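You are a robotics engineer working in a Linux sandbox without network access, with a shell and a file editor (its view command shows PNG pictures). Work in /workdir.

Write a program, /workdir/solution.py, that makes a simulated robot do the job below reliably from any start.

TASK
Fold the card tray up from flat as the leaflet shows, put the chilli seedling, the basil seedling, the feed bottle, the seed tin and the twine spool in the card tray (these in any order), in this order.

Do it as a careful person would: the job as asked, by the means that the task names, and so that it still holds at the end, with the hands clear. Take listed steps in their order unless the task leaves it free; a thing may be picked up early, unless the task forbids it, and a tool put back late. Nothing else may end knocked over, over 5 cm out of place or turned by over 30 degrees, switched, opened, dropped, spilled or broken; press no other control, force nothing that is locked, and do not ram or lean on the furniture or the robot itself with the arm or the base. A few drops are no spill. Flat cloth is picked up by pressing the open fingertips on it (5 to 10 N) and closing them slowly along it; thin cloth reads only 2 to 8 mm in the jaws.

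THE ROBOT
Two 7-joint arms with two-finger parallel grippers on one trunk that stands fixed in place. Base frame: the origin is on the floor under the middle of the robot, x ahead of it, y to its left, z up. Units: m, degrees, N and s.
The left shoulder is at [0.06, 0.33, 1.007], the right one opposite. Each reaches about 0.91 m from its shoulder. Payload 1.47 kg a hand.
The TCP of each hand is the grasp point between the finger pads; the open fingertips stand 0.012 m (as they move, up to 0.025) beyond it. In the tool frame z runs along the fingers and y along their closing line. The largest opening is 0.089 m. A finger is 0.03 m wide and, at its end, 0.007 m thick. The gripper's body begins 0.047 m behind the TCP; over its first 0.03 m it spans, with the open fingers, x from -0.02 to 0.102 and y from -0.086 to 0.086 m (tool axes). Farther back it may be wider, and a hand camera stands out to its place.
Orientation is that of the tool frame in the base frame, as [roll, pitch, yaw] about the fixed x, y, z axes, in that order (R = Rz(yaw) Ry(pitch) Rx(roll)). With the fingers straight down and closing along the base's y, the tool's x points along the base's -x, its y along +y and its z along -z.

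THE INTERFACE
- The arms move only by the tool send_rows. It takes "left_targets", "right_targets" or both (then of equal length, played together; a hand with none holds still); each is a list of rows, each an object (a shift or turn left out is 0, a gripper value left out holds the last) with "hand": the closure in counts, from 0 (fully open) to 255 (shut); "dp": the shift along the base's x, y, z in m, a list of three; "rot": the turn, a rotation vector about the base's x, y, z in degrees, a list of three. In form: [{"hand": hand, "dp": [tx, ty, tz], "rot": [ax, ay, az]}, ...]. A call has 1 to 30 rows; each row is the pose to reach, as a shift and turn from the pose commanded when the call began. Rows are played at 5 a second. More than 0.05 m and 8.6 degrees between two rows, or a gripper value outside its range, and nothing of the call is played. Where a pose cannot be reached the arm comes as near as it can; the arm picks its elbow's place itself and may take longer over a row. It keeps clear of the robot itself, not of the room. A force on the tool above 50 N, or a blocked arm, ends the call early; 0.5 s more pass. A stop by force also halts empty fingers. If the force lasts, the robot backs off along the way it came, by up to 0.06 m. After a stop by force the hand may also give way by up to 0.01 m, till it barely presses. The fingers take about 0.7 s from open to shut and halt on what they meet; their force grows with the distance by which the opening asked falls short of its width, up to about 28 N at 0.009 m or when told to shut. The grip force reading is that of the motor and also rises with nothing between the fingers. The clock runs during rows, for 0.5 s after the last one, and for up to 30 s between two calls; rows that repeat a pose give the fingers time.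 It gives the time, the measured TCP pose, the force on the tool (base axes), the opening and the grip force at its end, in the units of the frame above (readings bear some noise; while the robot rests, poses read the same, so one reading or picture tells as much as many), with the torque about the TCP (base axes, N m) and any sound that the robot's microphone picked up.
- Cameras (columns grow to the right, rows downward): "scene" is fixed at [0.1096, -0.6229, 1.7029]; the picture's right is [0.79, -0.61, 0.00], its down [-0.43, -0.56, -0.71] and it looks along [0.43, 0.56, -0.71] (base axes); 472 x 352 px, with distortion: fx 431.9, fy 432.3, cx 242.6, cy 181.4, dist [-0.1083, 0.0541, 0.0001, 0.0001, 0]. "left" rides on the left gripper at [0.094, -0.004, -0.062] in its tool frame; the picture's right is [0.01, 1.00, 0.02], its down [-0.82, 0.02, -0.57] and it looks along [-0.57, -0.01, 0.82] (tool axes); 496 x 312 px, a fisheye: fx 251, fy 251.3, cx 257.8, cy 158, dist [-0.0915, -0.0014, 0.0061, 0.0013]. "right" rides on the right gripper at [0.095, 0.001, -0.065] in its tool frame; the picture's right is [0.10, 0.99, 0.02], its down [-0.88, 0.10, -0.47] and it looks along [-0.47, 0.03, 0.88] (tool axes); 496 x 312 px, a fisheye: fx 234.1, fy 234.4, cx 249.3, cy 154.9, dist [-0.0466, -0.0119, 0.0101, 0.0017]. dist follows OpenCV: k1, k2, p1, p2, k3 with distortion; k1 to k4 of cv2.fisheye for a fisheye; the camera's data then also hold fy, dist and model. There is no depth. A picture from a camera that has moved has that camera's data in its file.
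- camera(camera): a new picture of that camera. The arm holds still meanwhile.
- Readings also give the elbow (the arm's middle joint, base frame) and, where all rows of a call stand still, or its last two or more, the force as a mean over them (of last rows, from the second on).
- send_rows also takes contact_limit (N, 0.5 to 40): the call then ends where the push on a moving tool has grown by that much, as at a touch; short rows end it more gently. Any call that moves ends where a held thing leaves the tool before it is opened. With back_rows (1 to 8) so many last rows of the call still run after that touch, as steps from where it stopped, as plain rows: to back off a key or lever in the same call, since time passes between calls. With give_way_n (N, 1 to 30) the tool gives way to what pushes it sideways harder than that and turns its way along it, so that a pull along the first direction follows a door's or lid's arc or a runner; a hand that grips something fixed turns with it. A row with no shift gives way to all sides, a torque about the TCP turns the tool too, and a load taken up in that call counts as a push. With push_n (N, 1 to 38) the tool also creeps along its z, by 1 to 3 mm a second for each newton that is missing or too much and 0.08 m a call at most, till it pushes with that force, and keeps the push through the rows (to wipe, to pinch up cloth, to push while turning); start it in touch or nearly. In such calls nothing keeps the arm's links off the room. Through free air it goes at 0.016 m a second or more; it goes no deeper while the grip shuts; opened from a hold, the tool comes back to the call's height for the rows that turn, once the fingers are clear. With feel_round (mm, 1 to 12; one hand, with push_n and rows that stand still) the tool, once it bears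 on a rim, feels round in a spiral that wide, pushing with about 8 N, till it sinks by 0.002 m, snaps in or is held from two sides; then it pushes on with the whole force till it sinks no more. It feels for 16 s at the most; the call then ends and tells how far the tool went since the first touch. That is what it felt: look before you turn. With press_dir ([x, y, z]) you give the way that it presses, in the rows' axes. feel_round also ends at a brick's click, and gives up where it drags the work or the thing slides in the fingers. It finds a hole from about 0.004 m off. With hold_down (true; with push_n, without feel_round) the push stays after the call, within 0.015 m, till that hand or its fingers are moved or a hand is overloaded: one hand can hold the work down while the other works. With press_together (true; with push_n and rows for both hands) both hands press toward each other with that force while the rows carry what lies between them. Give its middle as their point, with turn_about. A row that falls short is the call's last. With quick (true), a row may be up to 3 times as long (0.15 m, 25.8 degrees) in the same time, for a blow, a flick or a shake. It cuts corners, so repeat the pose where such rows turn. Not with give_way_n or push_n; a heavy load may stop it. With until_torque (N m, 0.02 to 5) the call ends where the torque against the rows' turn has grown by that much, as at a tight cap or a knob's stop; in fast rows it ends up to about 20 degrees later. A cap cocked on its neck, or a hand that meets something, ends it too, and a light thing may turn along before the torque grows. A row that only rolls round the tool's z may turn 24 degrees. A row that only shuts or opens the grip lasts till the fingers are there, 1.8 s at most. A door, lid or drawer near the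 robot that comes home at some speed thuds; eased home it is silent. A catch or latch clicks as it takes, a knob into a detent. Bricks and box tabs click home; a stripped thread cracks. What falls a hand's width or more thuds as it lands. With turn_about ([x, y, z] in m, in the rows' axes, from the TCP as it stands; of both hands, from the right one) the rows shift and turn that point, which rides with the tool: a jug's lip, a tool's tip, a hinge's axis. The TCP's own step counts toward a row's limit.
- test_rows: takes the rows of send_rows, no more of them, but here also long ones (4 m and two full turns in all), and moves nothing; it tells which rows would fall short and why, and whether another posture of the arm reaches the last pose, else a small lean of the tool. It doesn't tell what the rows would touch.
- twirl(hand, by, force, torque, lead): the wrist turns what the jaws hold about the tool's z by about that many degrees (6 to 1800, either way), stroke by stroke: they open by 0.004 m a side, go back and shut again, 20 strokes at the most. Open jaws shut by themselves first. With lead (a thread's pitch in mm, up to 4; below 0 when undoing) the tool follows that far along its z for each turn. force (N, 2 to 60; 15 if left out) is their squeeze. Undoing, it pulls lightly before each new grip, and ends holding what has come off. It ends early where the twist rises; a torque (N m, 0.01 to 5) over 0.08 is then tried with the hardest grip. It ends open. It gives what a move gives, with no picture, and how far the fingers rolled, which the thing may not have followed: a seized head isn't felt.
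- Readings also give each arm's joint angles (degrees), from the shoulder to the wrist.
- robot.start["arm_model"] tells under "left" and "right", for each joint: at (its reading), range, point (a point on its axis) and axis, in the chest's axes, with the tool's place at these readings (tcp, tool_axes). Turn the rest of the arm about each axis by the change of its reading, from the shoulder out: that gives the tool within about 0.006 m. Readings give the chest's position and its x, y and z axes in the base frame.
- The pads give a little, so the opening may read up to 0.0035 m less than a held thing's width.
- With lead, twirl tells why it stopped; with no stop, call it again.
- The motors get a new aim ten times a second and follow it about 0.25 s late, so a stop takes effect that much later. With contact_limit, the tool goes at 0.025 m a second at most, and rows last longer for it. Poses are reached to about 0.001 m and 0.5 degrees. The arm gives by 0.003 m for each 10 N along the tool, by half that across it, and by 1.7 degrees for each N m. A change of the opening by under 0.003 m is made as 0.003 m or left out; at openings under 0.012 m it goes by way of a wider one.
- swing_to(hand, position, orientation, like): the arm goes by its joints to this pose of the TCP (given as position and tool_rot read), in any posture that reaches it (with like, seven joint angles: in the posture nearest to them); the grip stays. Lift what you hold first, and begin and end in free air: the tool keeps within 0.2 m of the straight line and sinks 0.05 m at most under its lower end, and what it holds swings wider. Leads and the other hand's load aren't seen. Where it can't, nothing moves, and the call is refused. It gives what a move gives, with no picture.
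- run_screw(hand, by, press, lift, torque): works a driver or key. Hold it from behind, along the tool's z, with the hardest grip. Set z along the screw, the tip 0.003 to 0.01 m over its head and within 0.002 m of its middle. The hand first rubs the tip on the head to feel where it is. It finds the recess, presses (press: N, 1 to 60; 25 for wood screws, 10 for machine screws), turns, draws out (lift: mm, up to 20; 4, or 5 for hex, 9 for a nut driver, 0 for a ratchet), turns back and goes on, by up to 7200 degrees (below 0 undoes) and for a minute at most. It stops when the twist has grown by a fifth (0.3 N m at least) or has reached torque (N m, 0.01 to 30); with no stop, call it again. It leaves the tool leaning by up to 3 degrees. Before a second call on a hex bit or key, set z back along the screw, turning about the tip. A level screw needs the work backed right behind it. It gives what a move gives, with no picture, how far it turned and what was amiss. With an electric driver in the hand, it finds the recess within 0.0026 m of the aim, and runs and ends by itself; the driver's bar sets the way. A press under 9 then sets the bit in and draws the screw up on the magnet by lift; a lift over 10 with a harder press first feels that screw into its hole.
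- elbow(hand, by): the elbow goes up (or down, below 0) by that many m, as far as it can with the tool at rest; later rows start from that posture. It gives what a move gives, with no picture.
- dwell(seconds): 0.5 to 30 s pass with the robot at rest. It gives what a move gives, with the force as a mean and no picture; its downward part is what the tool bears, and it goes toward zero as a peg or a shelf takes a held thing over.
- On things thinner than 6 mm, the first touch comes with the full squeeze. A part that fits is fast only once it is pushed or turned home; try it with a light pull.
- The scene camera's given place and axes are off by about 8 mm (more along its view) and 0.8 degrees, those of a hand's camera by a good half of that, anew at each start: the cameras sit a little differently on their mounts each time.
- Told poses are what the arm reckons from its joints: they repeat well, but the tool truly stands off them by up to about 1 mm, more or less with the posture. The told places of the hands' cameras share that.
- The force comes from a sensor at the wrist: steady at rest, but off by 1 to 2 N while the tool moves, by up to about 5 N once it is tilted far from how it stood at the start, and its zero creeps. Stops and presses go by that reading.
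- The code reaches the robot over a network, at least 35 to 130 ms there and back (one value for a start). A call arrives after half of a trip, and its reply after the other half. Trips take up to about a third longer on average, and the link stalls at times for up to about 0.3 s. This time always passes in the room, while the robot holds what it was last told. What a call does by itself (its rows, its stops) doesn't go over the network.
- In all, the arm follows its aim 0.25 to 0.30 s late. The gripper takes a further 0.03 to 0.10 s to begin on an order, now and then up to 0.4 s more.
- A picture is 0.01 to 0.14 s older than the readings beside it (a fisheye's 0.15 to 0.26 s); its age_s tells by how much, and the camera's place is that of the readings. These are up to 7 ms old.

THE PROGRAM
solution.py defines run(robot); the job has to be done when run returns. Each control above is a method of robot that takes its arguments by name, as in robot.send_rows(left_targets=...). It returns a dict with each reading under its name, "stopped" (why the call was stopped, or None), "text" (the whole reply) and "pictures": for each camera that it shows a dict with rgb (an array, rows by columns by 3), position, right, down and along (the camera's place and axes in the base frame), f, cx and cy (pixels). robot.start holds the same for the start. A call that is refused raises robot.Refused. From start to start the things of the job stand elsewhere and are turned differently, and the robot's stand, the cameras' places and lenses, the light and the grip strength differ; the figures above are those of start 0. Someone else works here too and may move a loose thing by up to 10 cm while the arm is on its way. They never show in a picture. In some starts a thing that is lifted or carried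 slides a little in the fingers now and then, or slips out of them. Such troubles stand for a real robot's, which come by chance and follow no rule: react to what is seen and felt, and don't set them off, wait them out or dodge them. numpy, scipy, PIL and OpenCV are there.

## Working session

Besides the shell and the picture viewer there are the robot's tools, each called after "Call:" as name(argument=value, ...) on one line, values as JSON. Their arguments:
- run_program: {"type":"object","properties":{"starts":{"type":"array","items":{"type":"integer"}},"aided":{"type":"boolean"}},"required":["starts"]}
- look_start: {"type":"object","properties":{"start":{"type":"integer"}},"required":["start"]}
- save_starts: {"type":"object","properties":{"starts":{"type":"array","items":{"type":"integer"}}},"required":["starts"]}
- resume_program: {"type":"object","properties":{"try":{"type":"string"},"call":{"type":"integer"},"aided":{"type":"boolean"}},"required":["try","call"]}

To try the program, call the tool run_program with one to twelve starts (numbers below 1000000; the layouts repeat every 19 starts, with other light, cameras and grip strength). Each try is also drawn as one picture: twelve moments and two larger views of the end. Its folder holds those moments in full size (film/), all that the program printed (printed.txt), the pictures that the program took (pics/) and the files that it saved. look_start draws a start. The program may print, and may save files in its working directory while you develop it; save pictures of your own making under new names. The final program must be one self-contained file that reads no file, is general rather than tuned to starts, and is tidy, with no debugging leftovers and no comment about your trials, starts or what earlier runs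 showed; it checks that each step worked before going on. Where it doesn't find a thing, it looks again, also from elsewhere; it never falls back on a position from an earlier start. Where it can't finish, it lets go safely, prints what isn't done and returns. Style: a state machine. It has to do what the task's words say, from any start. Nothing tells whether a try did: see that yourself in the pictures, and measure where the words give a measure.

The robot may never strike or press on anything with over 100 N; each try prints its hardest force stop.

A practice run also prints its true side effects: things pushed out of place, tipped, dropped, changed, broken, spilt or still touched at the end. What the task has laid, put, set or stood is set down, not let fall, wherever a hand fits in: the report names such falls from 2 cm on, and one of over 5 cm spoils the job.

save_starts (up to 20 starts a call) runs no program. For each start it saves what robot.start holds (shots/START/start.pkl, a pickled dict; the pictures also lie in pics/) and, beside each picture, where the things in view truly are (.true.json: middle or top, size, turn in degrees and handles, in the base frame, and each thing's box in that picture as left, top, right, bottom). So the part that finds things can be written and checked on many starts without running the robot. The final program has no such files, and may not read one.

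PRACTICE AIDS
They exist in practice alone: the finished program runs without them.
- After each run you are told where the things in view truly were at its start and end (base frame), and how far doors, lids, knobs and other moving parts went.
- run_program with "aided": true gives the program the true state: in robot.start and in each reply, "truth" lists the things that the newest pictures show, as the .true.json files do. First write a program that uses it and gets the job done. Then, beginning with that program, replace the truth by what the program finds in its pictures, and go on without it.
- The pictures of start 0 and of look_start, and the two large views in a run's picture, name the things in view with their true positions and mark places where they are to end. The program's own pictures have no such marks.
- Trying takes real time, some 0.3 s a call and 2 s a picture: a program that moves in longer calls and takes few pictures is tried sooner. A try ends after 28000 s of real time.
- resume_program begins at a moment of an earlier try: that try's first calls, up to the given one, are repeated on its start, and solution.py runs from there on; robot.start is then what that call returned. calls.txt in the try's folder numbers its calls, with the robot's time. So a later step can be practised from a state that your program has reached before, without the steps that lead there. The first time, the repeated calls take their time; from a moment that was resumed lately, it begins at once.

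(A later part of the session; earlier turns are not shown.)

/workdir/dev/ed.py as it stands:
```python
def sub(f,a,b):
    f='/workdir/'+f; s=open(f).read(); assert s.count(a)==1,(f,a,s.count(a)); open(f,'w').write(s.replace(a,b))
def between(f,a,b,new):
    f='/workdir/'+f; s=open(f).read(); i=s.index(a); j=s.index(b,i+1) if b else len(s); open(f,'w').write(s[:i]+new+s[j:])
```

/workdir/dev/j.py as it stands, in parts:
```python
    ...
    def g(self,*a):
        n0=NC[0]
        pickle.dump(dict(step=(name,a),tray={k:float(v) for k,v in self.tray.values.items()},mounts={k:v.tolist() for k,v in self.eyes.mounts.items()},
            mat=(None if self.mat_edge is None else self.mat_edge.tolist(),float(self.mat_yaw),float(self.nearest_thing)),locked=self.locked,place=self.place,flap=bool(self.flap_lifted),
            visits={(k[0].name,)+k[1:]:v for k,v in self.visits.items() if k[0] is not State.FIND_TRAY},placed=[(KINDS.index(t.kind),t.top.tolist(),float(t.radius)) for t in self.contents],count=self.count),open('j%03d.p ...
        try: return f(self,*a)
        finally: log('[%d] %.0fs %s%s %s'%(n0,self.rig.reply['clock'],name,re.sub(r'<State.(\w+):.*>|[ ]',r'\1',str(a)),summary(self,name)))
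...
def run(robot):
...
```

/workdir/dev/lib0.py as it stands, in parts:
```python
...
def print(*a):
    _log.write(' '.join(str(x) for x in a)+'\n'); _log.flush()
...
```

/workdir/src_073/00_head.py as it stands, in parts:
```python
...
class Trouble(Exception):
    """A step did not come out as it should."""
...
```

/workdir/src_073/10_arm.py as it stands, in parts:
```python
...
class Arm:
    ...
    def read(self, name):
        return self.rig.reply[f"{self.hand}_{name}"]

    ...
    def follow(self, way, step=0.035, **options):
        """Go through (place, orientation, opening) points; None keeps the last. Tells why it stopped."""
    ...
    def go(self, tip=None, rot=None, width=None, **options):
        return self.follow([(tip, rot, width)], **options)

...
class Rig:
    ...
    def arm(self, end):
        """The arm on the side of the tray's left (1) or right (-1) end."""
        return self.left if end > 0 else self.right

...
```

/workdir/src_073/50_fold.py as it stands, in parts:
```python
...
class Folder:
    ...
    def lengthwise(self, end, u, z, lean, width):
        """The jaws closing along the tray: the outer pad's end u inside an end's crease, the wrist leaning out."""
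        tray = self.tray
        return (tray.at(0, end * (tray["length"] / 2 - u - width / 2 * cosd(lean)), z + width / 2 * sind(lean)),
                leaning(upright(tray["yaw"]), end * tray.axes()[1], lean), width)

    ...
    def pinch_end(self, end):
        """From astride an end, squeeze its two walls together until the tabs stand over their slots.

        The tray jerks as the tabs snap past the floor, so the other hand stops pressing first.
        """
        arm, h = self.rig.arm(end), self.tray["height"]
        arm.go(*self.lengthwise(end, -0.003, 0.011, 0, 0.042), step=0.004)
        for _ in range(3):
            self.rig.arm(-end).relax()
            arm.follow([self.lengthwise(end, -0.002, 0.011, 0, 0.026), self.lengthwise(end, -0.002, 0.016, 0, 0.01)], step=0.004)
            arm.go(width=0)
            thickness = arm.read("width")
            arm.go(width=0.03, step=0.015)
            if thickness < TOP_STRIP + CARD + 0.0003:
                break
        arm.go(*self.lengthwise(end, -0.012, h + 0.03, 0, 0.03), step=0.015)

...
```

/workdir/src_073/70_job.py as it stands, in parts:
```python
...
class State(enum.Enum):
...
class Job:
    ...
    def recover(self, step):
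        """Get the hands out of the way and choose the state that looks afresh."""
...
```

```bash
cd /workdir && cat dev/mk dev/sv dev/fl dev/j.py dev/x7.py dev/x8.py; cat dev/saved.py | cut -c1-400; ls runs | tail -30
```

```text
#!/bin/bash
cd /workdir; cat src/[0-8]*.py dev/dbg.py "$@" > solution.py; python3 -m py_compile solution.py
#!/usr/bin/env python3
import sys,pickle
S=pickle.load(open('/workdir/runs/%s/j%03d.pkl'%(sys.argv[1],int(sys.argv[2])),'rb'))
open('/workdir/dev/saved.py','w').write('SAVED=%r\n'%((int(sys.argv[2]),S),)); print(S['step'])
#!/bin/bash
# fl run from to : compact full log
awk -v a=$2 -v b=$3 '$1+0>=a && $1+0<=b && $2!="camera" && $2!="dwellx"' /workdir/runs/$1/full.txt | sed -E "s/send_rows //; s/'stops so far: [0-9]+',? ?//; s/; the commanded.*//; s/\[\]//; s/the force on the tool changed by as much as was asked/touch/; ${4:-s/q\[[^]]*\] //}" | cut -c1-200
ITEMS=('chilli seedling','basil seedling','feed bottle','seed tin','twine spool')
def truekey(k):
    S={-1:'front',1:'back'}; E={-1:'right',1:'left'}
    if k[0]=='wall': return 'card tray %s wall'%S[k[1]]
    if k[0]=='ear': return 'card tray %s %s ear'%(E[k[2]],S[k[1]])
    return 'card tray %s %s'%(E[k[1]],{'outer':'outer wall','top':'wall top','inner':'inner wall'}[k[0]])
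_last={}
def summary(j,name):
    t=j.tray; T=TR.get('card tray'); out=[]
    if name in('find_things','pick','put'):
        if name=='find_things':
            for th in j.things():
                e=min([apart(th.top,TR[n]['centre']) for n in ITEMS if n in TR and th.kind.name in n],default=0)
                out.append('%s%.2f%s'%(th.kind.name[-3:]+('' if th.heading is None else '~'),th.match,'/e%.0f'%(e*1e3) if e>0.0025 else ''))
        if name=='pick' and j.in_hand: out.append('%s w%.4f %.1fN'%(j.in_hand[0].name,j.rig.right.read('width'),j.rig.right.read('finger_force')))
        return ' '.join(out)
    if T: out.append('e%.1f,%.1f,%.1f'%(*((t.at()[:2]-T['centre'][:2])*1e3),t['yaw']-T['yaw']-90))
    if name=='measure': out.append('LWh %s %s mat %s %.0f'%(np.array([t[k] for k in SIZE]),T and T['size'][:2],j.mat_edge,j.mat_yaw))
    if name in('slide','swivel'): out.append('at %s %.0f'%(t.at()[:2],t['yaw']))
    for k,a in t.values.items():
        if isinstance(k,tuple):
            tv=TR.get(truekey(k),{}).get('now'); p=_last.get(k,(0,0))
            if abs(a-p[0])>4 or (tv is not None and abs(tv-(p[1] or 0))>6):
                out.append('%s=%.0f%s'%(''.join(w[0] for w in truekey(k).split()[2:]),a,'' if tv is None or abs(tv-a)<5 else '(%.0f)'%tv)); _last[k]=(a,tv)
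    return ' '.join(out)+' s%.2f'%_share[0]
_share=[0]; _fit=fit_tray
def fit_tray(*a,**k):
    _share[0]=_fit(*a,**k); return _share[0]
def _wrap(name):
    f=getattr(Job,name)
    def g(self,*a):
        n0=NC[0]
        pickle.dump(dict(step=(name,a),tray={k:float(v) for k,v in self.tray.values.items()},mounts={k:v.tolist() for k,v in self.eyes.mounts.items()},
            mat=(None if self.mat_edge is None else self.mat_edge.tolist(),float(self.mat_yaw),float(self.nearest_thing)),locked=self.locked,place=self.place,flap=bool(self.flap_lifted),
            visits={(k[0].name,)+k[1:]:v for k,v in self.visits.items() if k[0] is not State.FIND_TRAY},placed=[(KINDS.index(t.kind),t.top.tolist(),float(t.radius)) for t in self.contents],count=self.count),open('j%03d.pkl'%n0,'wb'))
        try: return f(self,*a)
        finally: log('[%d] %.0fs %s%s %s'%(n0,self.rig.reply['clock'],name,re.sub(r'<State.(\w+):.*>|[ ]',r'\1',str(a)),summary(self,name)))
    setattr(Job,name,g)
for _s in State:
    if _s is not State.DONE: _wrap(_s.name.lower())
def run(robot):
    try:
        if 'SAVED' not in globals():
            _note(robot.start); return Job(robot).run()
        n,S=SAVED; g=devrig(robot,n); j=Job(robot)
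        for a,b in((j.rig.left,g.left),(j.rig.right,g.right)): a.aim,a.crept=b.aim,b.crept
        j.tray.values.update(S['tray']); j.locked=S['locked']; j.mat_edge,j.mat_yaw,j.nearest_thing=np.array(S['mat'][0]),*S['mat'][1:]
        for h in HANDS: j.eyes.mounts[h][:]=S['mounts'][h]
        j.place=S.get('place'); j.flap_lifted=S.get('flap'); j.visits.update({(State[k[0]],)+k[1:]:v for k,v in S.get('visits',{}).items()}); j.contents=[Thing(KINDS[k],np.array(p),r,1) for k,p,r in S.get('placed',[])]; j.count=S.get('count',len(j.contents))
        step=(State[S['step'][0].upper()],*S['step'][1]); j.visits[step]=max(0,j.visits[step]-1)
        if 'trial' in globals(): return trial(j)
        j.run((State[S['step'][0].upper()],*S['step'][1]))
    except Exception: log(traceback.format_exc())
MOST_TRIES=4
def _stop(self): return (State.DONE,)
Job.next_move=_stop
def trial(j):
    j.rig.call('camera',camera='left'); j.rig.call('camera',camera='scene'); st(j.rig.left)
SAVED=(341, {'step': ('roll_end', (1,)), 'tray': {'x': 0.5661844834770335, 'y': 0.17448453006360298, 'z': 0.7376415502055141, 'yaw': -11.504655514074832, 'length': 0.2161242817080027, 'width': 0.14344534018344526, 'height': 0.051696727933328704, ('wall', -1): 90.0, ('wall', 1): 90.0, ('outer', -1): 90.0, ('outer', 1): 40.37117323496626, ('top', -1): 88.0, ('top', 1): 20.23914137176606, ('inner', -
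071_start205
071_start206
071_start207
072_start760000
072_start779001
072_start798002
072_start817003
072_start836004
072_start855005
072_start874006
072_start893007
072_start912008
072_start931009
072_start950010
072_start969011
073_start11417
073_start13318
073_start15200
073_start17101
073_start19002
073_start1912
073_start20903
073_start22804
073_start3813
073_start5714
073_start7615
073_start9516
074_start17101
075_start17101
076_start17101
```

```bash
cd /workdir && cat dev/dbg.py | head -80; grep -n "roll_end\|lock_end" runs/073_start17101/log.txt | cut -c1-200 | head; dev/fl 073_start17101 333 350 | cut -c1-220
```

```text
ARM= {'arm_model': {'left': {'at': [50.56, -14.46, -23.06, 117.54, -5.78, 75.85, -150.41], 'range': [[-175.0, 175.0], [-116.0, 118.0], [-175.0, 175.0], [-3.0, 181.0], [-175.0, 175.0], [-95.0, 178.0], [-175.0, 175.0]], 'point': [[0.06, 0.33, 0.0], [0.06, 0.33, 0.0], [0.0135, 0.3865, 0.2837], [0.0591, 0.3635, 0.2958], [0.3682, 0.1971, 0.287], [0.3682, 0.1971, 0.287], [0.4344, 0.1595, 0.1901]], 'axis': [[0.0, 0.0, -1.0], [0.7723, 0.6353, 0.0], [0.1587, -0.1929, -0.9683], [0.4696, 0.8774, -0.0978], [-0.8435, 0.4786, 0.2439], [0.4935, 0.8698, -0.0002], [-0.0004, 0.0004, 1.0]], 'slides': [False, False, False, False, False, False, False], 'tcp': [0.4344, 0.1595, 0.0403], 'tool_axes': [[-1.0, -0.0003, -0.0004], [-0.0003, 1.0, -0.0004], [0.0004, -0.0004, -1.0]]}, 'right': {'at': [-30.99, 8.5, -9.66, 104.61, 1.54, 67.05, 138.81], 'range': [[-175.0, 175.0], [-116.0, 118.0], [-175.0, 175.0], [-3.0, 181.0], [-175.0, 175.0], [-95.0, 178.0], [-175.0, 175.0]], 'point': [[0.06, -0.33, 0.0], [0.06, -0.33, 0.0], [0.0971, -0.3523, 0.2898], [0.1365, -0.3862, 0.2821], [0.398, -0.612, 0.2197], [0.398, -0.612, 0.2197], [0.4552, -0.662, 0.1227]], 'axis': [[0.0, 0.0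, 1.0], [0.5149, 0.8573, 0.0], [0.1267, -0.0761, 0.989], [0.6499, 0.7596, -0.0248], [0.6932, -0.6058, -0.3905], [0.658, 0.753, -0.0001], [-0.0005, 0.0003, -1.0]], 'slides': [False, False, False, False, False, False, False], 'tcp': [0.4551, -0.662, -0.0271], 'tool_axes': [[-1.0, -0.0008, 0.0005], [-0.0008, 1.0, 0.0003], [-0.0005, 0.0003, -1.0]]}}, 'chest position': [-0.0, -0.0002, 1.0071]}
import pickle, traceback
np.set_printoptions(precision=4,suppress=True,linewidth=200)
_log=open('log.txt','w'); _full=open('full.txt','w'); TR={}; NC=[0]
def log(*a):
    s=' '.join(str(x) for x in a)+'\n'; _log.write(s); _log.flush(); _full.write('## '+s)
print=log
def _note(rep):
    for t in rep.get('truth') or []: TR[t['name']]=t
def angles():
    return ' '.join('%s=%.0f'%(''.join(w[0] for w in n.split()[2:]),t['now']) for n,t in sorted(TR.items()) if abs(t.get('now',0))>1.5)
def tinfo():
    t=TR.get('card tray',{}); return '%s %s %s t%s'%(angles(),t.get('centre'),t.get('yaw'),t.get('tilt'))
_call=Rig.call
def _dcall(self,control,**a):
    rep=_call(self,control,**a); _note(rep); NC[0]+=1
    extra=[l for l in rep['text'].split('\n') if not l.startswith(('left_','right_','left joints allow','right joints allow','chest','clock','stops so far'))]
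    h='left' if 'left_targets' in a or a.get('hand')=='left' or a.get('camera')=='left' else 'right'
    r=self.reply
    _full.write('%d %s %s t=%s p%s F%s w%s g%s q%s | %s %s\n'%(NC[0],control,h,r['clock'],getattr(self,h).tip(),r[h+'_ft_force'],r[h+'_width'],r[h+'_finger_force'],np.round(r[h+'_joint angles']).astype(int),tinfo(),extra if control!='camera' else ''));_full.flush()
    if control=='camera':
        pickle.dump({'pic':rep['pictures'][a['camera']],'cam':a['camera'],'truth':rep.get('truth'),'reply':{k:v for k,v in r.items() if k!='pictures'}},open('p%03d.pkl'%NC[0],'wb'))
    elif extra and 'as much as was asked' not in extra[0]: log('  [%d]'%NC[0],h,[e[:220] for e in extra])
    return rep
Rig.call=_dcall
def st(arm,tag=''):
    log('[%d]'%NC[0],tag,arm.hand[0],arm.tip(),'F',arm.force(),'w',arm.read('width'),'|',tinfo())
def devrig(robot,n0=0):
    NC[0]=n0
    if 'arm_model' not in robot.start: robot.start.update(ARM)
    if 'left_position' not in robot.start:
        robot.start.update(robot.dwell(seconds=0.5)); NC[0]+=1
    _note(robot.start); g=Rig(robot)
    for a in (g.left,g.right):
        if np.linalg.norm(a.force())>2: a.aim=(a.aim[0]-a.give(a.force()),a.aim[1]); a.crept=True
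    return g
26:[268] 592s roll_end(-1,) row=90 rwt=88 riw=92 s0.96
28:[282] 604s lock_end(-1,)  s0.93
34:[335] 738s roll_end(1,) low=90 lwt=88 liw=92 s0.93
41:[396] 860s roll_end(1,) low=49 liw=43 s0.99
45:[431] 956s roll_end(1,) low=49 lwt=71 liw=46 s0.97
49:[474] 1032s roll_end(1,) low=50 lwt=71 liw=44 s0.98
58:[519] 1166s roll_end(1,) low=41 liw=50 s0.91
62:[563] 1244s roll_end(1,) low=50 lwt=70 liw=44 s1.00
67:[598] 1346s roll_end(1,) low=28 lwt=75 liw=46 s0.93
72:[649] 1411s roll_end(1,)  s0.97
333 left t=699.5 p[0.6056 0.3084 0.9166] F[-0.3, 0.0, -0.6] w0.0888 g0.1 |  None None tNone 
334 dwell right t=700.5 p[0.5565 0.1268 0.7438] F[-1.5, -1.5, 28.4] w0.0 g21.6 |  None None tNone 
336 left t=703.3 p[0.6099 0.3885 0.7922] F[0.2, 0.4, -0.4] w0.0 g19.6 |  None None tNone 
337 left t=705.9 p[0.5933 0.3041 0.8073] F[0.8, 1.4, -0.1] w0.0 g18.7 |  None None tNone 
338 left t=711.4 p[0.587  0.2694 0.7626] F[1.4, 0.1, 3.0] w0.0235 g3.4 |  None None tNone 
339 right t=712.6 p[0.5568 0.1271 0.7439] F[-2.4, -2.4, 6.4] w0.0 g22.0 |  None None tNone 
340 left t=715.4 p[0.5848 0.2631 0.7829] F[1.0, 1.0, 1.1] w0.0424 g0.5 |  None None tNone 
341 left t=718.5 p[0.5844 0.2645 0.7483] F[0.2, 3.0, 0.1] w0.05 g19.4 |  None None tNone 
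342 right t=719.8 p[0.5591 0.1286 0.744 ] F[-1.0, -2.2, 5.6] w0.0 g21.8 |  None None tNone 
343 left t=722.2 p[0.5868 0.275  0.7535] F[-0.7, -3.1, -3.2] w0.0435 g22.4 |  None None tNone 
344 left t=723.0 p[0.5877 0.2751 0.753 ] F[-0.6, -3.0, -3.0] w0.0435 g21.7 |  None None tNone 
345 left t=724.8 p[0.5876 0.2762 0.7528] F[-0.7, -2.6, -3.2] w0.0424 g25.3 |  None None tNone 
346 right t=725.6 p[0.5596 0.1332 0.7451] F[-0.2, 0.1, 4.8] w0.0 g22.3 |  None None tNone 
347 left t=727.6 p[0.5877 0.2765 0.7532] F[0.0, -1.1, -2.6] w0.0413 g22.1 |  None None tNone 
348 left t=728.4 p[0.5874 0.277  0.7527] F[0.2, -1.5, -2.2] w0.0413 g22.2 |  None None tNone 
349 left t=729.3 p[0.5873 0.2771 0.7525] F[0.0, -1.7, -2.2] w0.0413 g21.8 |  None None tNone 
350 right t=730.1 p[0.5606 0.1351 0.745 ] F[-1.0, -1.0, 5.4] w0.0 g22.0 |  None None tNone 
```

```bash
cd /workdir && tail -32 runs/073_start5714/log.txt | cut -c1-200; dev/fl 073_start5714 660 725 | cut -c1-230
```

```text
[619] 1176s find_things(4,) tle0.68 ing1.00 ing1.00 tin1.00 ool1.00
[638] 1218s pick(4,) feed bottle w0.0319 7.9N
[669] 1235s put(4,) 
While putting a thing in the tray: something is in the way of the feed bottle
[682] 1250s find_tray()  s0.75
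[686] 1250s put(4,) 
While putting a thing in the tray: there is no room in the tray for the feed bottle
[686] 1258s find_tray()  s0.75
[690] 1258s put(4,) 
While putting a thing in the tray: there is no room in the tray for the feed bottle
[690] 1266s find_tray()  s0.77
[694] 1266s put(4,) 
While putting a thing in the tray: there is no room in the tray for the feed bottle
[694] 1274s find_tray()  s0.93
[698] 1274s put(4,) 
While putting a thing in the tray: there is no room in the tray for the feed bottle
[698] 1282s find_tray()  s0.92
[702] 1282s put(4,) 
While putting a thing in the tray: there is no room in the tray for the feed bottle
[702] 1291s find_tray()  s0.92
[706] 1291s put(4,) 
While putting a thing in the tray: there is no room in the tray for the feed bottle
[706] 1299s find_tray()  s0.76
[710] 1299s put(4,) 
While putting a thing in the tray: there is no room in the tray for the feed bottle
[710] 1309s find_tray()  s0.93
Gave up while putting a thing in the tray.
The tray is folded.
Done: seed tin, 1 of 1 seen standing in the tray.
Not done: feed bottle, 0 of 1 seen standing in the tray.
Done: seedling, 2 of 2 seen standing in the tray.
Done: twine spool, 1 of 1 seen standing in the tray.
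660 right t=1207.9 p[ 0.5364 -0.0956  0.7727] F[-0.5, -0.2, 0.4] w0.0367 g0.0 |  None None tNone 
661 right t=1208.9 p[ 0.5365 -0.0956  0.7723] F[-0.5, 0.0, 0.5] w0.0319 g2.8 |  None None tNone 
662 dwell right t=1209.9 p[ 0.5365 -0.0956  0.7723] F[-0.3, -0.1, 0.5] w0.0319 g2.6 |  None None tNone 
663 right t=1210.7 p[ 0.5364 -0.0956  0.7725] F[-0.4, -0.1, 0.5] w0.0347 g0.1 |  None None tNone 
664 right t=1211.7 p[ 0.5365 -0.0955  0.7723] F[-0.4, 0.0, 0.6] w0.0316 g7.5 |  None None tNone 
665 dwell right t=1212.7 p[ 0.5365 -0.0956  0.7723] F[-0.3, 0.1, 0.5] w0.0316 g6.9 |  None None tNone 
666 right t=1214.4 p[ 0.5375 -0.0949  0.7934] F[-0.3, 0.5, 1.5] w0.0319 g7.5 |  None None tNone 
667 dwell right t=1215.5 p[ 0.5372 -0.0952  0.7934] F[0.2, 1.2, 2.5] w0.0319 g7.6 |  None None tNone 
668 right t=1217.2 p[ 0.5364 -0.0957  0.8694] F[-0.4, -0.1, -0.3] w0.0319 g7.2 |  None None tNone 
669 dwell right t=1218.3 p[ 0.5365 -0.0957  0.8691] F[-0.2, -0.1, -0.3] w0.0319 g7.9 |  None None tNone 
670 left t=1219.3 p[0.4483 0.4006 0.998 ] F[-0.5, 0.4, -0.5] w0.0885 g0.1 |  None None tNone 
671 right t=1222.3 p[0.4329 0.121  0.87  ] F[-0.3, 0.2, -0.4] w0.0319 g7.5 |  None None tNone 
672 dwell right t=1223.4 p[0.4328 0.1207 0.8698] F[-0.4, 0.4, -0.4] w0.0319 g7.0 |  None None tNone 
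673 dwell right t=1224.4 p[0.4328 0.1206 0.8698] F[-0.2, 0.4, -0.6] w0.0319 g7.4 |  None None tNone 
675 right t=1229.5 p[0.4332 0.1213 0.7898] F[-0.3, 0.2, 0.5] w0.0319 g7.6 |  None None tNone ["stopped in row 20 (right hand): touch
676 dwell right t=1230.5 p[0.4333 0.1212 0.7898] F[-0.6, 0.1, 0.2] w0.0319 g7.5 |  None None tNone 
677 right t=1231.6 p[0.4333 0.1212 0.7898] F[-0.3, 0.0, 0.3] w0.0319 g7.6 |  None None tNone ["stopped in row 3 (right hand): touch
678 dwell right t=1232.6 p[0.4333 0.1212 0.7898] F[-0.3, -0.1, 0.0] w0.0319 g7.5 |  None None tNone 
679 right t=1234.0 p[0.433  0.1207 0.8692] F[-0.3, 0.3, -0.6] w0.0319 g7.2 |  None None tNone 
680 dwell right t=1235.0 p[0.4332 0.1209 0.8695] F[-0.3, 0.2, -0.5] w0.0319 g7.3 |  None None tNone 
681 left t=1236.4 p[0.4198 0.4788 0.9384] F[-1.0, 0.8, -0.3] w0.0885 g0.0 |  None None tNone 
682 right t=1242.0 p[ 0.4192 -0.2202  0.9383] F[-0.3, 0.2, -0.2] w0.0319 g7.0 |  None None tNone 
683 left t=1245.3 p[0.4454 0.1163 0.9177] F[-0.9, 0.5, -0.6] w0.0885 g0.1 |  None None tNone 
684 dwell right t=1246.4 p[ 0.4194 -0.2203  0.9384] F[-0.1, 0.3, -0.5] w0.0319 g7.5 |  None None tNone 
686 left t=1249.9 p[0.4202 0.4793 0.938 ] F[0.0, 0.1, -0.3] w0.0885 g0.1 |  None None tNone 
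687 left t=1253.3 p[0.446  0.1158 0.9185] F[-0.3, 0.7, -0.2] w0.0885 g0.1 |  None None tNone 
688 dwell right t=1254.3 p[ 0.4193 -0.2202  0.9384] F[-0.2, 0.0, -0.2] w0.0319 g7.6 |  None None tNone 
690 left t=1257.9 p[0.4197 0.4808 0.9377] F[-0.7, 0.3, 0.0] w0.0885 g0.1 |  None None tNone 
691 left t=1261.1 p[0.4454 0.1187 0.9178] F[-0.8, 0.7, 0.0] w0.0885 g0.1 |  None None tNone 
692 dwell right t=1262.2 p[ 0.4194 -0.2203  0.9384] F[0.4, 0.3, -0.2] w0.0319 g7.3 |  None None tNone 
694 left t=1265.7 p[0.4195 0.4809 0.9375] F[-0.3, 0.2, -0.4] w0.0885 g0.1 |  None None tNone 
695 left t=1268.9 p[0.4463 0.1178 0.9181] F[-0.4, 0.2, -0.4] w0.0885 g0.1 |  None None tNone 
696 dwell right t=1269.9 p[ 0.4193 -0.2203  0.9384] F[0.1, 0.0, -0.2] w0.0319 g8.0 |  None None tNone 
698 left t=1274.3 p[0.4198 0.4805 0.9367] F[-0.3, 0.4, -0.3] w0.0885 g0.0 |  None None tNone 
699 left t=1277.7 p[0.4454 0.1188 0.9171] F[-0.4, 0.4, -0.5] w0.0885 g0.0 |  None None tNone 
700 dwell right t=1278.8 p[ 0.4193 -0.2202  0.9384] F[0.0, 0.3, -0.1] w0.0319 g7.9 |  None None tNone 
702 left t=1282.3 p[0.4195 0.4808 0.9373] F[-0.2, 0.4, -0.4] w0.0885 g0.1 |  None None tNone 
703 left t=1285.6 p[0.4456 0.1186 0.9172] F[-0.4, 0.3, -0.5] w0.0885 g0.1 |  None None tNone 
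704 dwell right t=1286.7 p[ 0.4194 -0.2204  0.9384] F[0.1, 0.3, -0.2] w0.0319 g7.1 |  None None tNone 
706 left t=1290.6 p[0.4197 0.4811 0.9373] F[-0.4, 0.5, -0.4] w0.0885 g0.1 |  None None tNone 
707 left t=1293.8 p[0.4457 0.1178 0.9165] F[-0.5, 0.7, -0.6] w0.0885 g0.2 |  None None tNone 
708 dwell right t=1294.8 p[ 0.4194 -0.2202  0.9384] F[0.1, 0.3, -0.4] w0.0319 g7.5 |  None None tNone 
710 left t=1299.2 p[0.4197 0.4806 0.9372] F[-0.2, 0.3, -0.3] w0.0885 g0.1 |  None None tNone 
711 left t=1303.2 p[0.4455 0.1197 0.9176] F[-0.3, 0.4, -0.4] w0.0885 g0.1 |  None None tNone 
712 dwell right t=1304.2 p[ 0.4193 -0.2202  0.9384] F[0.3, 0.2, -0.3] w0.0319 g7.1 |  None None tNone 
714 left t=1308.7 p[0.4199 0.4801 0.9379] F[-0.4, 0.4, -0.4] w0.0885 g0.1 |  None None tNone 
715 right t=1311.7 p[ 0.5371 -0.0949  0.8691] F[-0.2, -0.5, -0.1] w0.0319 g6.8 |  None None tNone 
716 dwell right t=1312.7 p[ 0.5367 -0.0952  0.8699] F[0.1, 0.1, -0.3] w0.0319 g7.1 |  None None tNone 
717 right t=1317.5 p[ 0.537  -0.0952  0.7951] F[-0.3, 0.1, 0.7] w0.0319 g6.9 |  None None tNone ["stopped in row 19 (right hand): touch
718 dwell right t=1318.5 p[ 0.537  -0.0951  0.7951] F[-0.4, 0.0, 0.4] w0.0319 g7.2 |  None None tNone 
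719 right t=1319.6 p[ 0.5373 -0.095   0.7951] F[-0.3, 0.0, 0.6] w0.0319 g7.0 |  None None tNone ["stopped in row 3 (right hand): touch
720 dwell right t=1320.6 p[ 0.5373 -0.0949  0.7951] F[-0.3, 0.1, 0.4] w0.0319 g7.3 |  None None tNone 
721 right t=1322.0 p[ 0.5359 -0.0956  0.8695] F[-0.1, -0.1, -0.4] w0.0319 g7.4 |  None None tNone 
722 dwell right t=1323.0 p[ 0.536  -0.0955  0.8692] F[-0.1, -0.2, -0.2] w0.0319 g7.1 |  None None tNone 
723 right t=1326.4 p[ 0.4194 -0.22    0.9384] F[-0.2, 0.2, -0.5] w0.0319 g7.3 |  None None tNone 
```

```bash
cd /workdir && cat > dev/pin.py <<'E'
import sys,re,glob,pickle
for d in sorted(sum([glob.glob('runs/%s_*'%a) for a in sys.argv[1:]],[])):
    L=open(d+'/full.txt').read().split('\n'); h=None; out=[]
    m=re.search(r'LWh \[(.*?)\]',''.join(L)); h=m and m[1]
    rows=[]
    for l in L:
        m=re.match(r'(\d+) send_rows (\w+) t=\S+ p\[(.*?)\] F(\[.*?\]) w(\S+) g(\S+)',l)
        if m: rows.append((int(m[1]),m[2],[float(x) for x in m[3].split()],m[4],float(m[5]),float(m[6]),l.count('click')))
        elif re.match(r'## \[\d+\] \d+s roll_end',l):
            n0=int(re.match(r'## \[(\d+)',l)[1]); hand='right' if '-1' in l.split()[3] else 'left'
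            r=[x for x in rows if x[0]>n0 and x[1]==hand]
            i=[k for k,x in enumerate(r) if abs(x[4]-0.042)<0.0015]
            if i: out.append('%s[%d] '%(hand[0],r[i[0]][0])+' '.join('%.1f/%.0f%s'%(x[4]*1e3,x[5],'c'*x[6]) for x in r[i[0]:i[0]+4])+' F'+r[i[0]+1][3])
    print(d[5:],h,' | '.join(out[:2]))
E
python3 dev/pin.py 072 073
```

```text
072_start760000 0.2324 0.1293 0.0551 r[273] 42.4/1 42.4/1 11.2/12 9.2/28 F[0.9, 1.4, 0.3] | l[329] 42.0/1 42.0/0 12.0/5 9.6/20 F[-0.4, -1.3, 1.5]
072_start779001 0.2171 0.1436 0.0518 r[274] 41.5/1 42.0/1 13.2/14 9.6/19 F[0.3, 2.2, -0.2] | l[341] 41.5/0 42.0/1 13.2/12 9.6/28 F[0.7, 0.3, 1.7]
072_start798002 0.2169 0.134  0.0576 r[271] 42.4/1 42.4/1 14.4/12 9.1/28 F[-1.0, 1.5, 0.1] | l[338] 42.0/1 42.0/1 14.4/14 9.1/28 F[0.5, -1.4, 0.5]
072_start817003 0.2233 0.1315 0.0528 r[274] 41.6/0 41.6/0 16.8/10 9.2/24 F[-0.2, 1.9, 0.5] | l[340] 42.4/0 42.4/0 12.4/7 9.6/18 F[-0.3, -1.8, 0.0]
072_start836004 0.2185 0.1207 0.0513 r[251] 42.1/1 42.1/1 11.9/6 9.2/27 F[-0.1, 0.2, 1.2] | l[319] 42.1/0 42.1/0 10.0/0 9.7/28 F[0.3, -0.3, 0.5]
072_start855005 0.2302 0.135  0.0541 r[233] 42.0/1 42.0/1 13.7/15 9.1/26 F[0.0, -0.6, 1.2] | l[301] 42.4/0 42.4/1 11.6/7 9.7/20 F[0.4, -1.0, -0.1]
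072_start874006 0.234  0.136  0.0553 r[256] 41.5/0 42.0/1 14.4/10 9.2/22 F[0.6, 0.5, 0.4] | l[323] 42.4/0 42.4/1 11.2/3 9.6/28 F[1.4, -1.2, 0.2]
072_start893007 0.23   0.1332 0.0554 r[235] 42.2/1 42.2/1 11.8/6 11.1/21 F[-0.6, 0.3, 1.7] | l[306] 42.5/0 42.9/1 14.8/10 9.6/20 F[0.6, -1.1, 0.7]
072_start912008 0.2109 0.1456 0.0558 r[247] 42.2/1 42.2/1 14.4/9 9.6/23 F[0.5, 0.0, 1.7] | l[314] 42.2/1 42.2/2 12.5/7 10.9/28 F[0.1, -0.3, 1.4]
072_start931009 0.2336 0.1472 0.0564 r[263] 41.7/1 41.7/0 16.3/21 9.2/25 F[0.5, 0.7, 2.2] | l[329] 42.0/0 42.0/1 15.1/18 9.2/28 F[0.4, 0.1, 1.4]
072_start950010 0.2386 0.1393 0.055  r[250] 42.5/0 42.9/1 12.1/7 9.2/28 F[0.5, 0.9, 1.2] | l[317] 42.5/0 42.5/0 10.3/1 10.3/1 F[0.1, -1.5, 0.7]
072_start969011 0.2393 0.13   0.0535 r[249] 42.0/0 42.0/0 15.6/16 9.1/24 F[-0.1, 0.9, 0.8] | l[316] 42.5/1 42.5/1 11.5/6 10.3/24 F[-0.1, -1.1, 0.8]
073_start11417 0.2364 0.1463 0.054  r[244] 42.0/0 42.0/1 14.5/17 9.2/28 F[0.0, 0.5, 0.9] | l[310] 42.0/0 42.0/1 12.0/8 9.5/28 F[-0.2, -1.1, 0.7]
073_start13318 0.2121 0.1349 0.0573 r[271] 41.6/0 41.6/1 16.3/14 9.3/11 F[-0.4, 1.0, 1.2] | l[338] 42.2/0 42.2/1 17.6/11 15.4/14 F[-0.8, -1.1, 0.0]
073_start15200 0.231  0.1283 0.0547 r[270] 42.0/0 42.0/1 14.4/13 9.1/26 F[0.7, 0.7, 0.5] | l[326] 42.0/0 42.0/0 14.9/13 9.1/25 F[0.0, -0.8, 0.7]
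073_start17101 0.2161 0.1434 0.0517 r[273] 42.4/0 42.9/1 14.0/14 9.2/28 F[0.5, 0.1, 0.7] | l[340] 42.4/0 50.0/19 43.5/22 43.5/22 F[0.2, 3.0, 0.1]
073_start19002 0.2163 0.1337 0.0575 r[270] 42.1/0 42.5/0 13.7/10 9.4/27 F[0.1, 1.6, 0.4] | l[335] 42.1/0 42.1/0 13.3/10 9.4/28 F[1.2, -1.6, 0.5]
073_start1912 0.2374 0.1291 0.054  r[235] 41.6/0 42.1/1 15.1/13 9.2/28 F[0.2, -0.2, 1.2] | l[303] 42.1/1 42.4/1 10.5/0 10.5/1 F[1.2, 0.1, 0.9]
073_start20903 0.2228 0.1313 0.0528 r[275] 42.4/0 42.4/1 15.6/13 9.1/16 F[-0.2, 0.7, 0.7] | l[341] 42.1/1 42.1/1 15.6/13 9.1/14 F[0.2, 0.0, 1.3]
073_start22804 0.2202 0.1216 0.0517 r[254] 41.4/1 42.2/1 14.4/9 9.1/20 F[0.7, 1.7, 0.5] | l[321] 42.2/1 42.6/0 14.1/9 9.1/28 F[0.2, 0.3, 1.3]
073_start3813 0.2293 0.1398 0.056  r[258] 42.4/0 42.4/1 12.4/6 9.7/19 F[0.2, 1.2, 1.4] | l[324] 42.0/1 42.0/1 12.0/4 10.7/24 F[-0.2, -1.0, 0.9]
073_start5714 0.2286 0.1279 0.0533 r[250] 41.7/0 42.0/1 14.8/13 9.2/28 F[-0.1, 0.3, 1.3] | l[317] 41.7/0 42.0/1 11.5/5 9.5/23 F[-0.4, -0.3, 1.3]
073_start7615 0.2047 0.1444 0.0548 r[242] 41.5/0 42.0/1 17.5/18 9.1/11 F[0.1, 1.3, 2.8] | l[308] 42.0/0 42.5/2 13.9/8 9.6/24 F[0.4, -0.1, 1.8]
073_start9516 0.1994 0.1302 0.0558 r[233] 42.0/0 42.0/0 11.6/5 9.6/23 F[0.2, 1.6, 0.0] | l[300] 42.4/1 42.8/0 12.0/7 9.6/24 F[0.0, 0.4, 1.2]
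```

```bash
cd /workdir/dev && python3 - <<'E'
from ed import *
sub('src/50_fold.py','''        arm.go(*self.lengthwise(end, -0.003, 0.011, 0, 0.042), step=0.004)
''','''        arm.go(*self.lengthwise(end, -0.003, 0.011, 0, 0.042), step=0.004)
        if arm.read("width") > arm.opening + 0.0025:
            arm.follow([self.lengthwise(end, -0.02, z, 0, 0.08) for z in (0.014, h + 0.03)], step=0.008)
            raise Trouble("the inner wall's edge was wedged between the jaws")
''')
E
cd /workdir; dev/sv 073_start17101 335; dev/mk dev/saved.py dev/x7.py dev/j.py
```

```text
('roll_end', (1,))
```

Call:
resume_program(try="073_start17101", call=335, aided=true)

```text
start 17101: the program ran to its end; ended at 747 s after 24 calls; force stops 0; side effects: none; picture: runs/077_start17101/film.png
truly, at the start (base frame, m): card tray middle [0.554, 0.18, 0.74], turned -68.0 degrees; chilli seedling middle [0.469, -0.092, 0.785], turned 103.0 degrees; card tray inside top [0.558, 0.182, 0.741], turned -68.0 degrees; basil seedling middle [0.483, -0.175, 0.785], turned 5.0 degrees; feed bottle middle [0.627, -0.139, 0.787], turned -99.0 degrees; seed tin middle [0.551, -0.114, 0.767], turned 89.0 degrees; twine spool middle [0.555, -0.198, 0.772], turned -76.0 degrees; card tray left front ear middle [0.414, 0.272, 0.74], turned to 0.0 degrees (shut 90.0, open 0.0); card tray left outer wall middle [0.505, 0.305, 0.74], turned to 0.0 degrees (shut 90.0, open 0.0); card tray left wall top middle [0.494, 0.332, 0.74], turned to 0.0 degrees (shut 90.0, open 0.0); parts board middle [0.527, -0.145, 0.743], turned -106.0 degrees; card tray left inner wall middle [0.483, 0.359, 0.74], turned to 0.0 degrees (shut 90.0, open 0.0); card tray front wall middle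 [0.463, 0.144, 0.74], turned to 0.0 degrees (shut 90.0, open 0.0); card tray left back ear middle [0.593, 0.343, 0.74], turned to 0.0 degrees (shut 90.0, open 0.0); card tray back wall middle [0.645, 0.216, 0.74], turned to 0.0 degrees (shut 90.0, open 0.0); card tray right front ear middle [0.514, 0.018, 0.74], turned to 0.0 degrees (shut 90.0, open 0.0)
truly, at the end (base frame, m): card tray middle [0.567, 0.176, 0.74], turned -101.0 degrees; chilli seedling middle [0.469, -0.092, 0.785], turned 103.0 degrees; card tray inside top [0.571, 0.175, 0.741], turned -101.0 degrees; basil seedling middle [0.483, -0.175, 0.785], turned 5.0 degrees; feed bottle middle [0.627, -0.139, 0.787], turned -99.0 degrees; seed tin middle [0.551, -0.114, 0.767], turned 89.0 degrees; twine spool middle [0.555, -0.198, 0.772], turned -76.0 degrees; parts board middle [0.527, -0.145, 0.743], turned -106.0 degrees; card tray left wall top middle [0.587, 0.28, 0.792], turned to 89.6 degrees (shut 90.0, open 0.0); card tray left outer wall middle [0.588, 0.283, 0.766], turned to 89.4 degrees (shut 90.0, open 0.0); card tray left inner wall middle [0.587, 0.276, 0.766], turned to 89.6 degrees (shut 90.0, open 0.0); card tray front wall middle [0.496, 0.19, 0.766], turned to 89.4 degrees (shut 90.0, open 0.0); card tray right wall top middle [0.546, 0.073, 0.792], turned to 88.4 degrees (shut 90.0, open 0.0); seed cloth middle [0.673, -0.396, 0.763], its own corners [[0.581, -0.354, 0.752], [0.646, -0.398, 0.739], [0.759, -0.434, 0.739], [0.675, -0.355, 0.777]], 14% lying open; card tray right outer wall middle [0.545, 0.07, 0.766], turned to 89.4 degrees (shut 90.0, open 0.0); card tray right inner wall middle [0.547, 0.077, 0.766], turned to 90.8 degrees (shut 90.0, open 0.0)
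truly, parts that move: card tray left front ear turns from 90 (shut) to 0 (open) degrees: 0 at the start, 0 to 94.4 on the way, 89.6 at the end; card tray left outer wall turns from 90 (shut) to 0 (open) degrees: 0 at the start, 0 to 90.1 on the way, 89.4 at the end; card tray left wall top turns from 90 (shut) to 0 (open) degrees: 0 at the start, 0 to 99 on the way, 89.6 at the end; card tray left inner wall turns from 90 (shut) to 0 (open) degrees: 0 at the start, 0 to 109.5 on the way, 89.6 at the end; card tray front wall turns from 90 (shut) to 0 (open) degrees: 0 at the start, 0 to 89.4 on the way, 89.4 at the end; card tray left back ear turns from 90 (shut) to 0 (open) degrees: 0 at the start, 0 to 93.9 on the way, 89.6 at the end; card tray back wall turns from 90 (shut) to 0 (open) degrees: 0 at the start, 0 to 89.4 on the way, 89.4 at the end; card tray right front ear turns from 90 (shut) to 0 (open) degrees: 0 at the start, 0 to 0 on the way, 0 at the end
```

```bash
cd /workdir; dev/fl 077_start17101 335 360 's/q\[[^]]*\] //; s/rbe.*rwt=[0-9]*//'; dev/fl 074_start17101 335 343 's/q\[[^]]*\] //; s/rbe.*rwt=[0-9]*//'
```

```text
336 left t=702.3 p[0.6106 0.3879 0.7924] F[0.0, -0.3, -0.1] w0.0 g19.1 | bw=88 fw=88 lbe=94 lfe=94 liw=4 low=40 lwt=20  [0.566, 0.174, 0.74] -102.0 t0 
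337 left t=704.9 p[0.5934 0.3049 0.8081] F[0.4, 1.4, -0.6] w0.0 g19.4 | bw=88 fw=88 lbe=94 lfe=94 liw=5 low=68 lwt=24  [0.566, 0.174, 0.74] -102.0 t0 
338 left t=709.9 p[0.5874 0.269  0.7653] F[-0.1, 0.5, 5.8] w0.0243 g2.1 | bw=88 fw=88 lbe=92 lfe=92 liw=48 low=90 lwt=99  [0.566, 0.174, 0.74] -102.0 t0 
339 right t=711.1 p[0.5565 0.127  0.7441] F[0.2, 0.5, 4.5] w0.0 g22.3 | bw=88 fw=88 lbe=92 lfe=92 liw=49 low=90 lwt=99  [0.566, 0.174, 0.74] -102.0 t0 
340 left t=713.9 p[0.5851 0.263  0.7841] F[0.9, 1.3, 1.2] w0.0421 g0.3 | bw=88 fw=88 lbe=90 lfe=90 liw=31 low=88 lwt=77  [0.566, 0.175, 0.74] -102.0 t0 
341 left t=716.3 p[0.5845 0.2619 0.7489] F[0.2, -0.2, 0.8] w0.0424 g1.4 | bw=88 fw=88 lbe=90 lfe=90 liw=41 low=88 lwt=98  [0.566, 0.175, 0.74] -102.0 t0 
342 right t=717.0 p[0.556  0.1265 0.7442] F[1.8, 0.9, 3.1] w0.0 g21.5 | bw=88 fw=88 lbe=90 lfe=90 liw=41 low=88 lwt=98  [0.566, 0.175, 0.74] -102.0 t0 
343 left t=719.4 p[0.5874 0.2761 0.7526] F[-0.1, -3.3, -1.3] w0.0151 g14.9 | bw=88 fw=88 lbe=90 lfe=90 liw=100 low=89 lwt=73  [0.566, 0.176, 0.742] -102.0 t1 
344 left t=720.8 p[0.5879 0.2784 0.7525] F[0.7, 1.3, -2.5] w0.0092 g21.9 | bw=88 fw=88 lbe=90 lfe=90 liw=110 low=90 lwt=71  [0.566, 0.176, 0.742] -101.0 t1 
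345 left t=722.1 p[0.5883 0.2774 0.7537] F[-0.1, 0.1, -0.1] w0.0297 g0.0 | bw=88 fw=88 lbe=90 lfe=90 liw=101 low=90 lwt=78  [0.566, 0.176, 0.74] -101.0 t0 
346 left t=723.7 p[0.5878 0.2776 0.8193] F[-0.1, 0.3, 0.3] w0.0297 g0.1 | bw=88 fw=88 lbe=90 lfe=90 liw=100 low=90 lwt=79  [0.566, 0.176, 0.74] -101.0 t0 
347 left t=725.1 p[0.6059 0.309  0.9176] F[0.2, 0.5, -0.2] w0.0888 g0.0 | bw=88 fw=88 lbe=90 lfe=90 liw=100 low=90 lwt=79  [0.566, 0.176, 0.74] -101.0 t0 
348 dwell right t=726.2 p[0.5558 0.1253 0.744 ] F[0.0, -0.7, 4.9] w0.0 g22.2 | bw=88 fw=88 lbe=90 lfe=90 liw=100 low=90 lwt=79  [0.566, 0.176, 0.74] -101.0 t0 
350 left t=729.4 p[0.5872 0.277  0.8044] F[0.4, -0.2, -0.1] w0.0 g21.4 | bw=88 fw=88 lbe=90 lfe=90 liw=99 low=90 lwt=80  [0.566, 0.176, 0.74] -101.0 t0 
351 left t=731.5 p[0.5868 0.2771 0.7932] F[0.0, 0.1, 0.7] w0.0 g22.1 | bw=89 fw=89 lbe=90 lfe=90 liw=99 low=90 lwt=80  [0.566, 0.176, 0.74] -101.0 t0 ['heard: click, click', "stopped in row 8 (left ha
352 left t=732.7 p[0.5869 0.2772 0.7928] F[0.7, 0.2, 9.5] w0.0 g22.5 | bw=89 fw=89 lbe=90 lfe=90 liw=99 low=90 lwt=80  [0.566, 0.176, 0.74] -101.0 t0 
353 left t=733.9 p[0.5868 0.2768 0.7918] F[1.1, 0.0, 18.9] w0.0 g22.1 | bw=89 fw=89 lbe=90 lfe=90 liw=90 low=90 lwt=90  [0.566, 0.176, 0.74] -101.0 t0 
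354 left t=734.9 p[0.5864 0.277  0.7922] F[-0.3, 0.3, 1.3] w0.0 g22.1 | bw=89 fw=89 lbe=90 lfe=90 liw=90 low=89 lwt=90  [0.566, 0.176, 0.74] -101.0 t0 
355 left t=737.5 p[0.604  0.3105 0.9164] F[0.5, -0.2, 0.2] w0.0888 g0.0 | bw=89 fw=89 lbe=90 lfe=90 liw=90 low=89 lwt=90  [0.566, 0.176, 0.74] -101.0 t0 
356 dwell right t=738.5 p[0.5557 0.1252 0.7442] F[0.4, -0.3, 0.3] w0.0 g22.2 | bw=89 fw=89 lbe=90 lfe=90 liw=90 low=89 lwt=90  [0.566, 0.176, 0.74] -101.0 t0 
358 left t=742.8 p[0.4188 0.4795 0.9371] F[0.5, 0.1, -0.2] w0.0888 g0.1 | bw=89 fw=89 lbe=90 lfe=90 liw=90 low=89 lwt=90  [0.567, 0.176, 0.74] -101.0 t0 
359 right t=746.8 p[ 0.4191 -0.2215  0.937 ] F[0.0, -0.2, 0.0] w0.0 g22.9 | bw=89 fw=89 lbe=90 lfe=90 liw=90 low=89 lwt=90  [0.567, 0.176, 0.74] -101.0 t0 
336 left t=702.3 p[0.6101 0.3886 0.7927] F[-0.1, -0.3, 0.0] w0.0 g19.6 | bw=88 fw=88 liw=4 lwt=20  [0.566, 0.174, 0.74] -102.0 t0 
337 left t=704.9 p[0.5934 0.305  0.8081] F[0.8, 1.3, -0.5] w0.0 g19.0 | bw=88 fw=88 lbe=94 liw=4 low=68 lwt=24  [0.566, 0.174, 0.74] -102.0 t0 
338 left t=709.9 p[0.5875 0.2692 0.7659] F[0.1, 0.6, 5.8] w0.0243 g1.8 | bw=88 fw=88 lbe=92 lfe=92 liw=48 low=90 lwt=99  [0.566, 0.174, 0.74] -102.0 t0 
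339 right t=711.1 p[0.5565 0.1269 0.7441] F[0.2, 0.5, 4.5] w0.0 g21.6 | bw=88 fw=88 lbe=92 lfe=92 liw=48 low=90 lwt=99  [0.566, 0.174, 0.74] -102.0 t0 
340 left t=713.9 p[0.5849 0.263  0.784 ] F[1.3, 1.2, 1.2] w0.0421 g0.5 | bw=88 fw=88 lbe=90 lfe=90 liw=30 low=88 lwt=77  [0.566, 0.175, 0.74] -102.0 t0 
341 left t=716.3 p[0.5843 0.2626 0.7488] F[-0.3, -0.1, 1.1] w0.0424 g0.9 | bw=88 fw=88 lbe=90 lfe=90 liw=41 low=88 lwt=98  [0.566, 0.175, 0.74] -102.0 t0 
342 right t=717.1 p[0.5561 0.1265 0.7442] F[1.8, 0.8, 3.1] w0.0 g22.2 | bw=88 fw=88 lbe=90 lfe=90 liw=41 low=88 lwt=98  [0.566, 0.175, 0.74] -102.0 t0 
343 left t=719.5 p[0.5874 0.2764 0.7536] F[-0.2, -1.6, -1.6] w0.0135 g10.9 | bw=88 fw=88 lbe=90 lfe=90 liw=105 low=90 lwt=70  [0.566, 0.176, 0.745] -102.0 t3 
```

```bash
cd /workdir; sed -i 's/^SAVED=(335/SAVED=(341/' dev/saved.py; cat > dev/x8.py <<'E'
def trial(j):
    f=j.folder; arm=j.rig.left; h=j.tray['height']; arm.opening=0.042
    arm.follow([f.lengthwise(1, -0.02, z, 0, 0.08) for z in (0.014, h + 0.03)], step=0.008)
    step=(State.ROLL_END,1); j.visits[step]=1
    j.run(j.recover(step))
E
dev/mk dev/saved.py dev/x7.py dev/x8.py dev/j.py
```

```text
(no output)
```

Call:
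resume_program(try="073_start17101", call=341, aided=true)

```text
start 17101: the program ran to its end; ended at 836 s after 52 calls; force stops 0; side effects: none; picture: runs/078_start17101/film.png
truly, at the start (base frame, m): card tray middle [0.554, 0.18, 0.74], turned -68.0 degrees; chilli seedling middle [0.469, -0.092, 0.785], turned 103.0 degrees; card tray inside top [0.558, 0.182, 0.741], turned -68.0 degrees; basil seedling middle [0.483, -0.175, 0.785], turned 5.0 degrees; feed bottle middle [0.627, -0.139, 0.787], turned -99.0 degrees; seed tin middle [0.551, -0.114, 0.767], turned 89.0 degrees; twine spool middle [0.555, -0.198, 0.772], turned -76.0 degrees; card tray left front ear middle [0.414, 0.272, 0.74], turned to 0.0 degrees (shut 90.0, open 0.0); card tray left outer wall middle [0.505, 0.305, 0.74], turned to 0.0 degrees (shut 90.0, open 0.0); card tray left wall top middle [0.494, 0.332, 0.74], turned to 0.0 degrees (shut 90.0, open 0.0); parts board middle [0.527, -0.145, 0.743], turned -106.0 degrees; card tray left inner wall middle [0.483, 0.359, 0.74], turned to 0.0 degrees (shut 90.0, open 0.0); card tray front wall middle [0.463, 0.144, 0.74], turned to 0.0 degrees (shut 90.0, open 0.0); card tray left back ear middle [0.593, 0.343, 0.74], turned to 0.0 degrees (shut 90.0, open 0.0); card tray back wall middle [0.645, 0.216, 0.74], turned to 0.0 degrees (shut 90.0, open 0.0); card tray right front ear middle [0.514, 0.018, 0.74], turned to 0.0 degrees (shut 90.0, open 0.0)
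truly, at the end (base frame, m): card tray middle [0.568, 0.177, 0.74], turned -101.0 degrees; chilli seedling middle [0.469, -0.092, 0.785], turned 103.0 degrees; card tray inside top [0.572, 0.176, 0.741], turned -101.0 degrees; basil seedling middle [0.483, -0.175, 0.785], turned 5.0 degrees; feed bottle middle [0.627, -0.139, 0.787], turned -99.0 degrees; seed tin middle [0.551, -0.114, 0.767], turned 89.0 degrees; twine spool middle [0.555, -0.198, 0.772], turned -76.0 degrees; parts board middle [0.527, -0.145, 0.743], turned -106.0 degrees; card tray left wall top middle [0.588, 0.28, 0.792], turned to 89.2 degrees (shut 90.0, open 0.0); card tray left outer wall middle [0.589, 0.283, 0.766], turned to 89.4 degrees (shut 90.0, open 0.0); card tray left inner wall middle [0.587, 0.276, 0.766], turned to 90.0 degrees (shut 90.0, open 0.0); card tray front wall middle [0.497, 0.19, 0.766], turned to 89.4 degrees (shut 90.0, open 0.0); card tray right wall top middle [0.548, 0.073, 0.792], turned to 88.4 degrees (shut 90.0, open 0.0); seed cloth middle [0.673, -0.396, 0.763], its own corners [[0.581, -0.354, 0.752], [0.646, -0.398, 0.739], [0.759, -0.434, 0.739], [0.675, -0.355, 0.777]], 14% lying open; card tray right outer wall middle [0.547, 0.07, 0.766], turned to 89.4 degrees (shut 90.0, open 0.0); card tray right inner wall middle [0.548, 0.077, 0.766], turned to 90.8 degrees (shut 90.0, open 0.0)
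truly, parts that move: card tray left front ear turns from 90 (shut) to 0 (open) degrees: 0 at the start, 0 to 90.1 on the way, 89.6 at the end; card tray left outer wall turns from 90 (shut) to 0 (open) degrees: 0 at the start, 0 to 90.5 on the way, 89.4 at the end; card tray left wall top turns from 90 (shut) to 0 (open) degrees: 0 at the start, 0 to 98.5 on the way, 89.2 at the end; card tray left inner wall turns from 90 (shut) to 0 (open) degrees: 0 at the start, 0 to 109.2 on the way, 90 at the end; card tray front wall turns from 90 (shut) to 0 (open) degrees: 0 at the start, 0 to 89.4 on the way, 89.4 at the end; card tray left back ear turns from 90 (shut) to 0 (open) degrees: 0 at the start, 0 to 90.1 on the way, 89.6 at the end; card tray back wall turns from 90 (shut) to 0 (open) degrees: 0 at the start, 0 to 89.4 on the way, 89.4 at the end; card tray right front ear turns from 90 (shut) to 0 (open) degrees: 0 at the start, 0 to 89.6 on the way, 89.6 at the end
```

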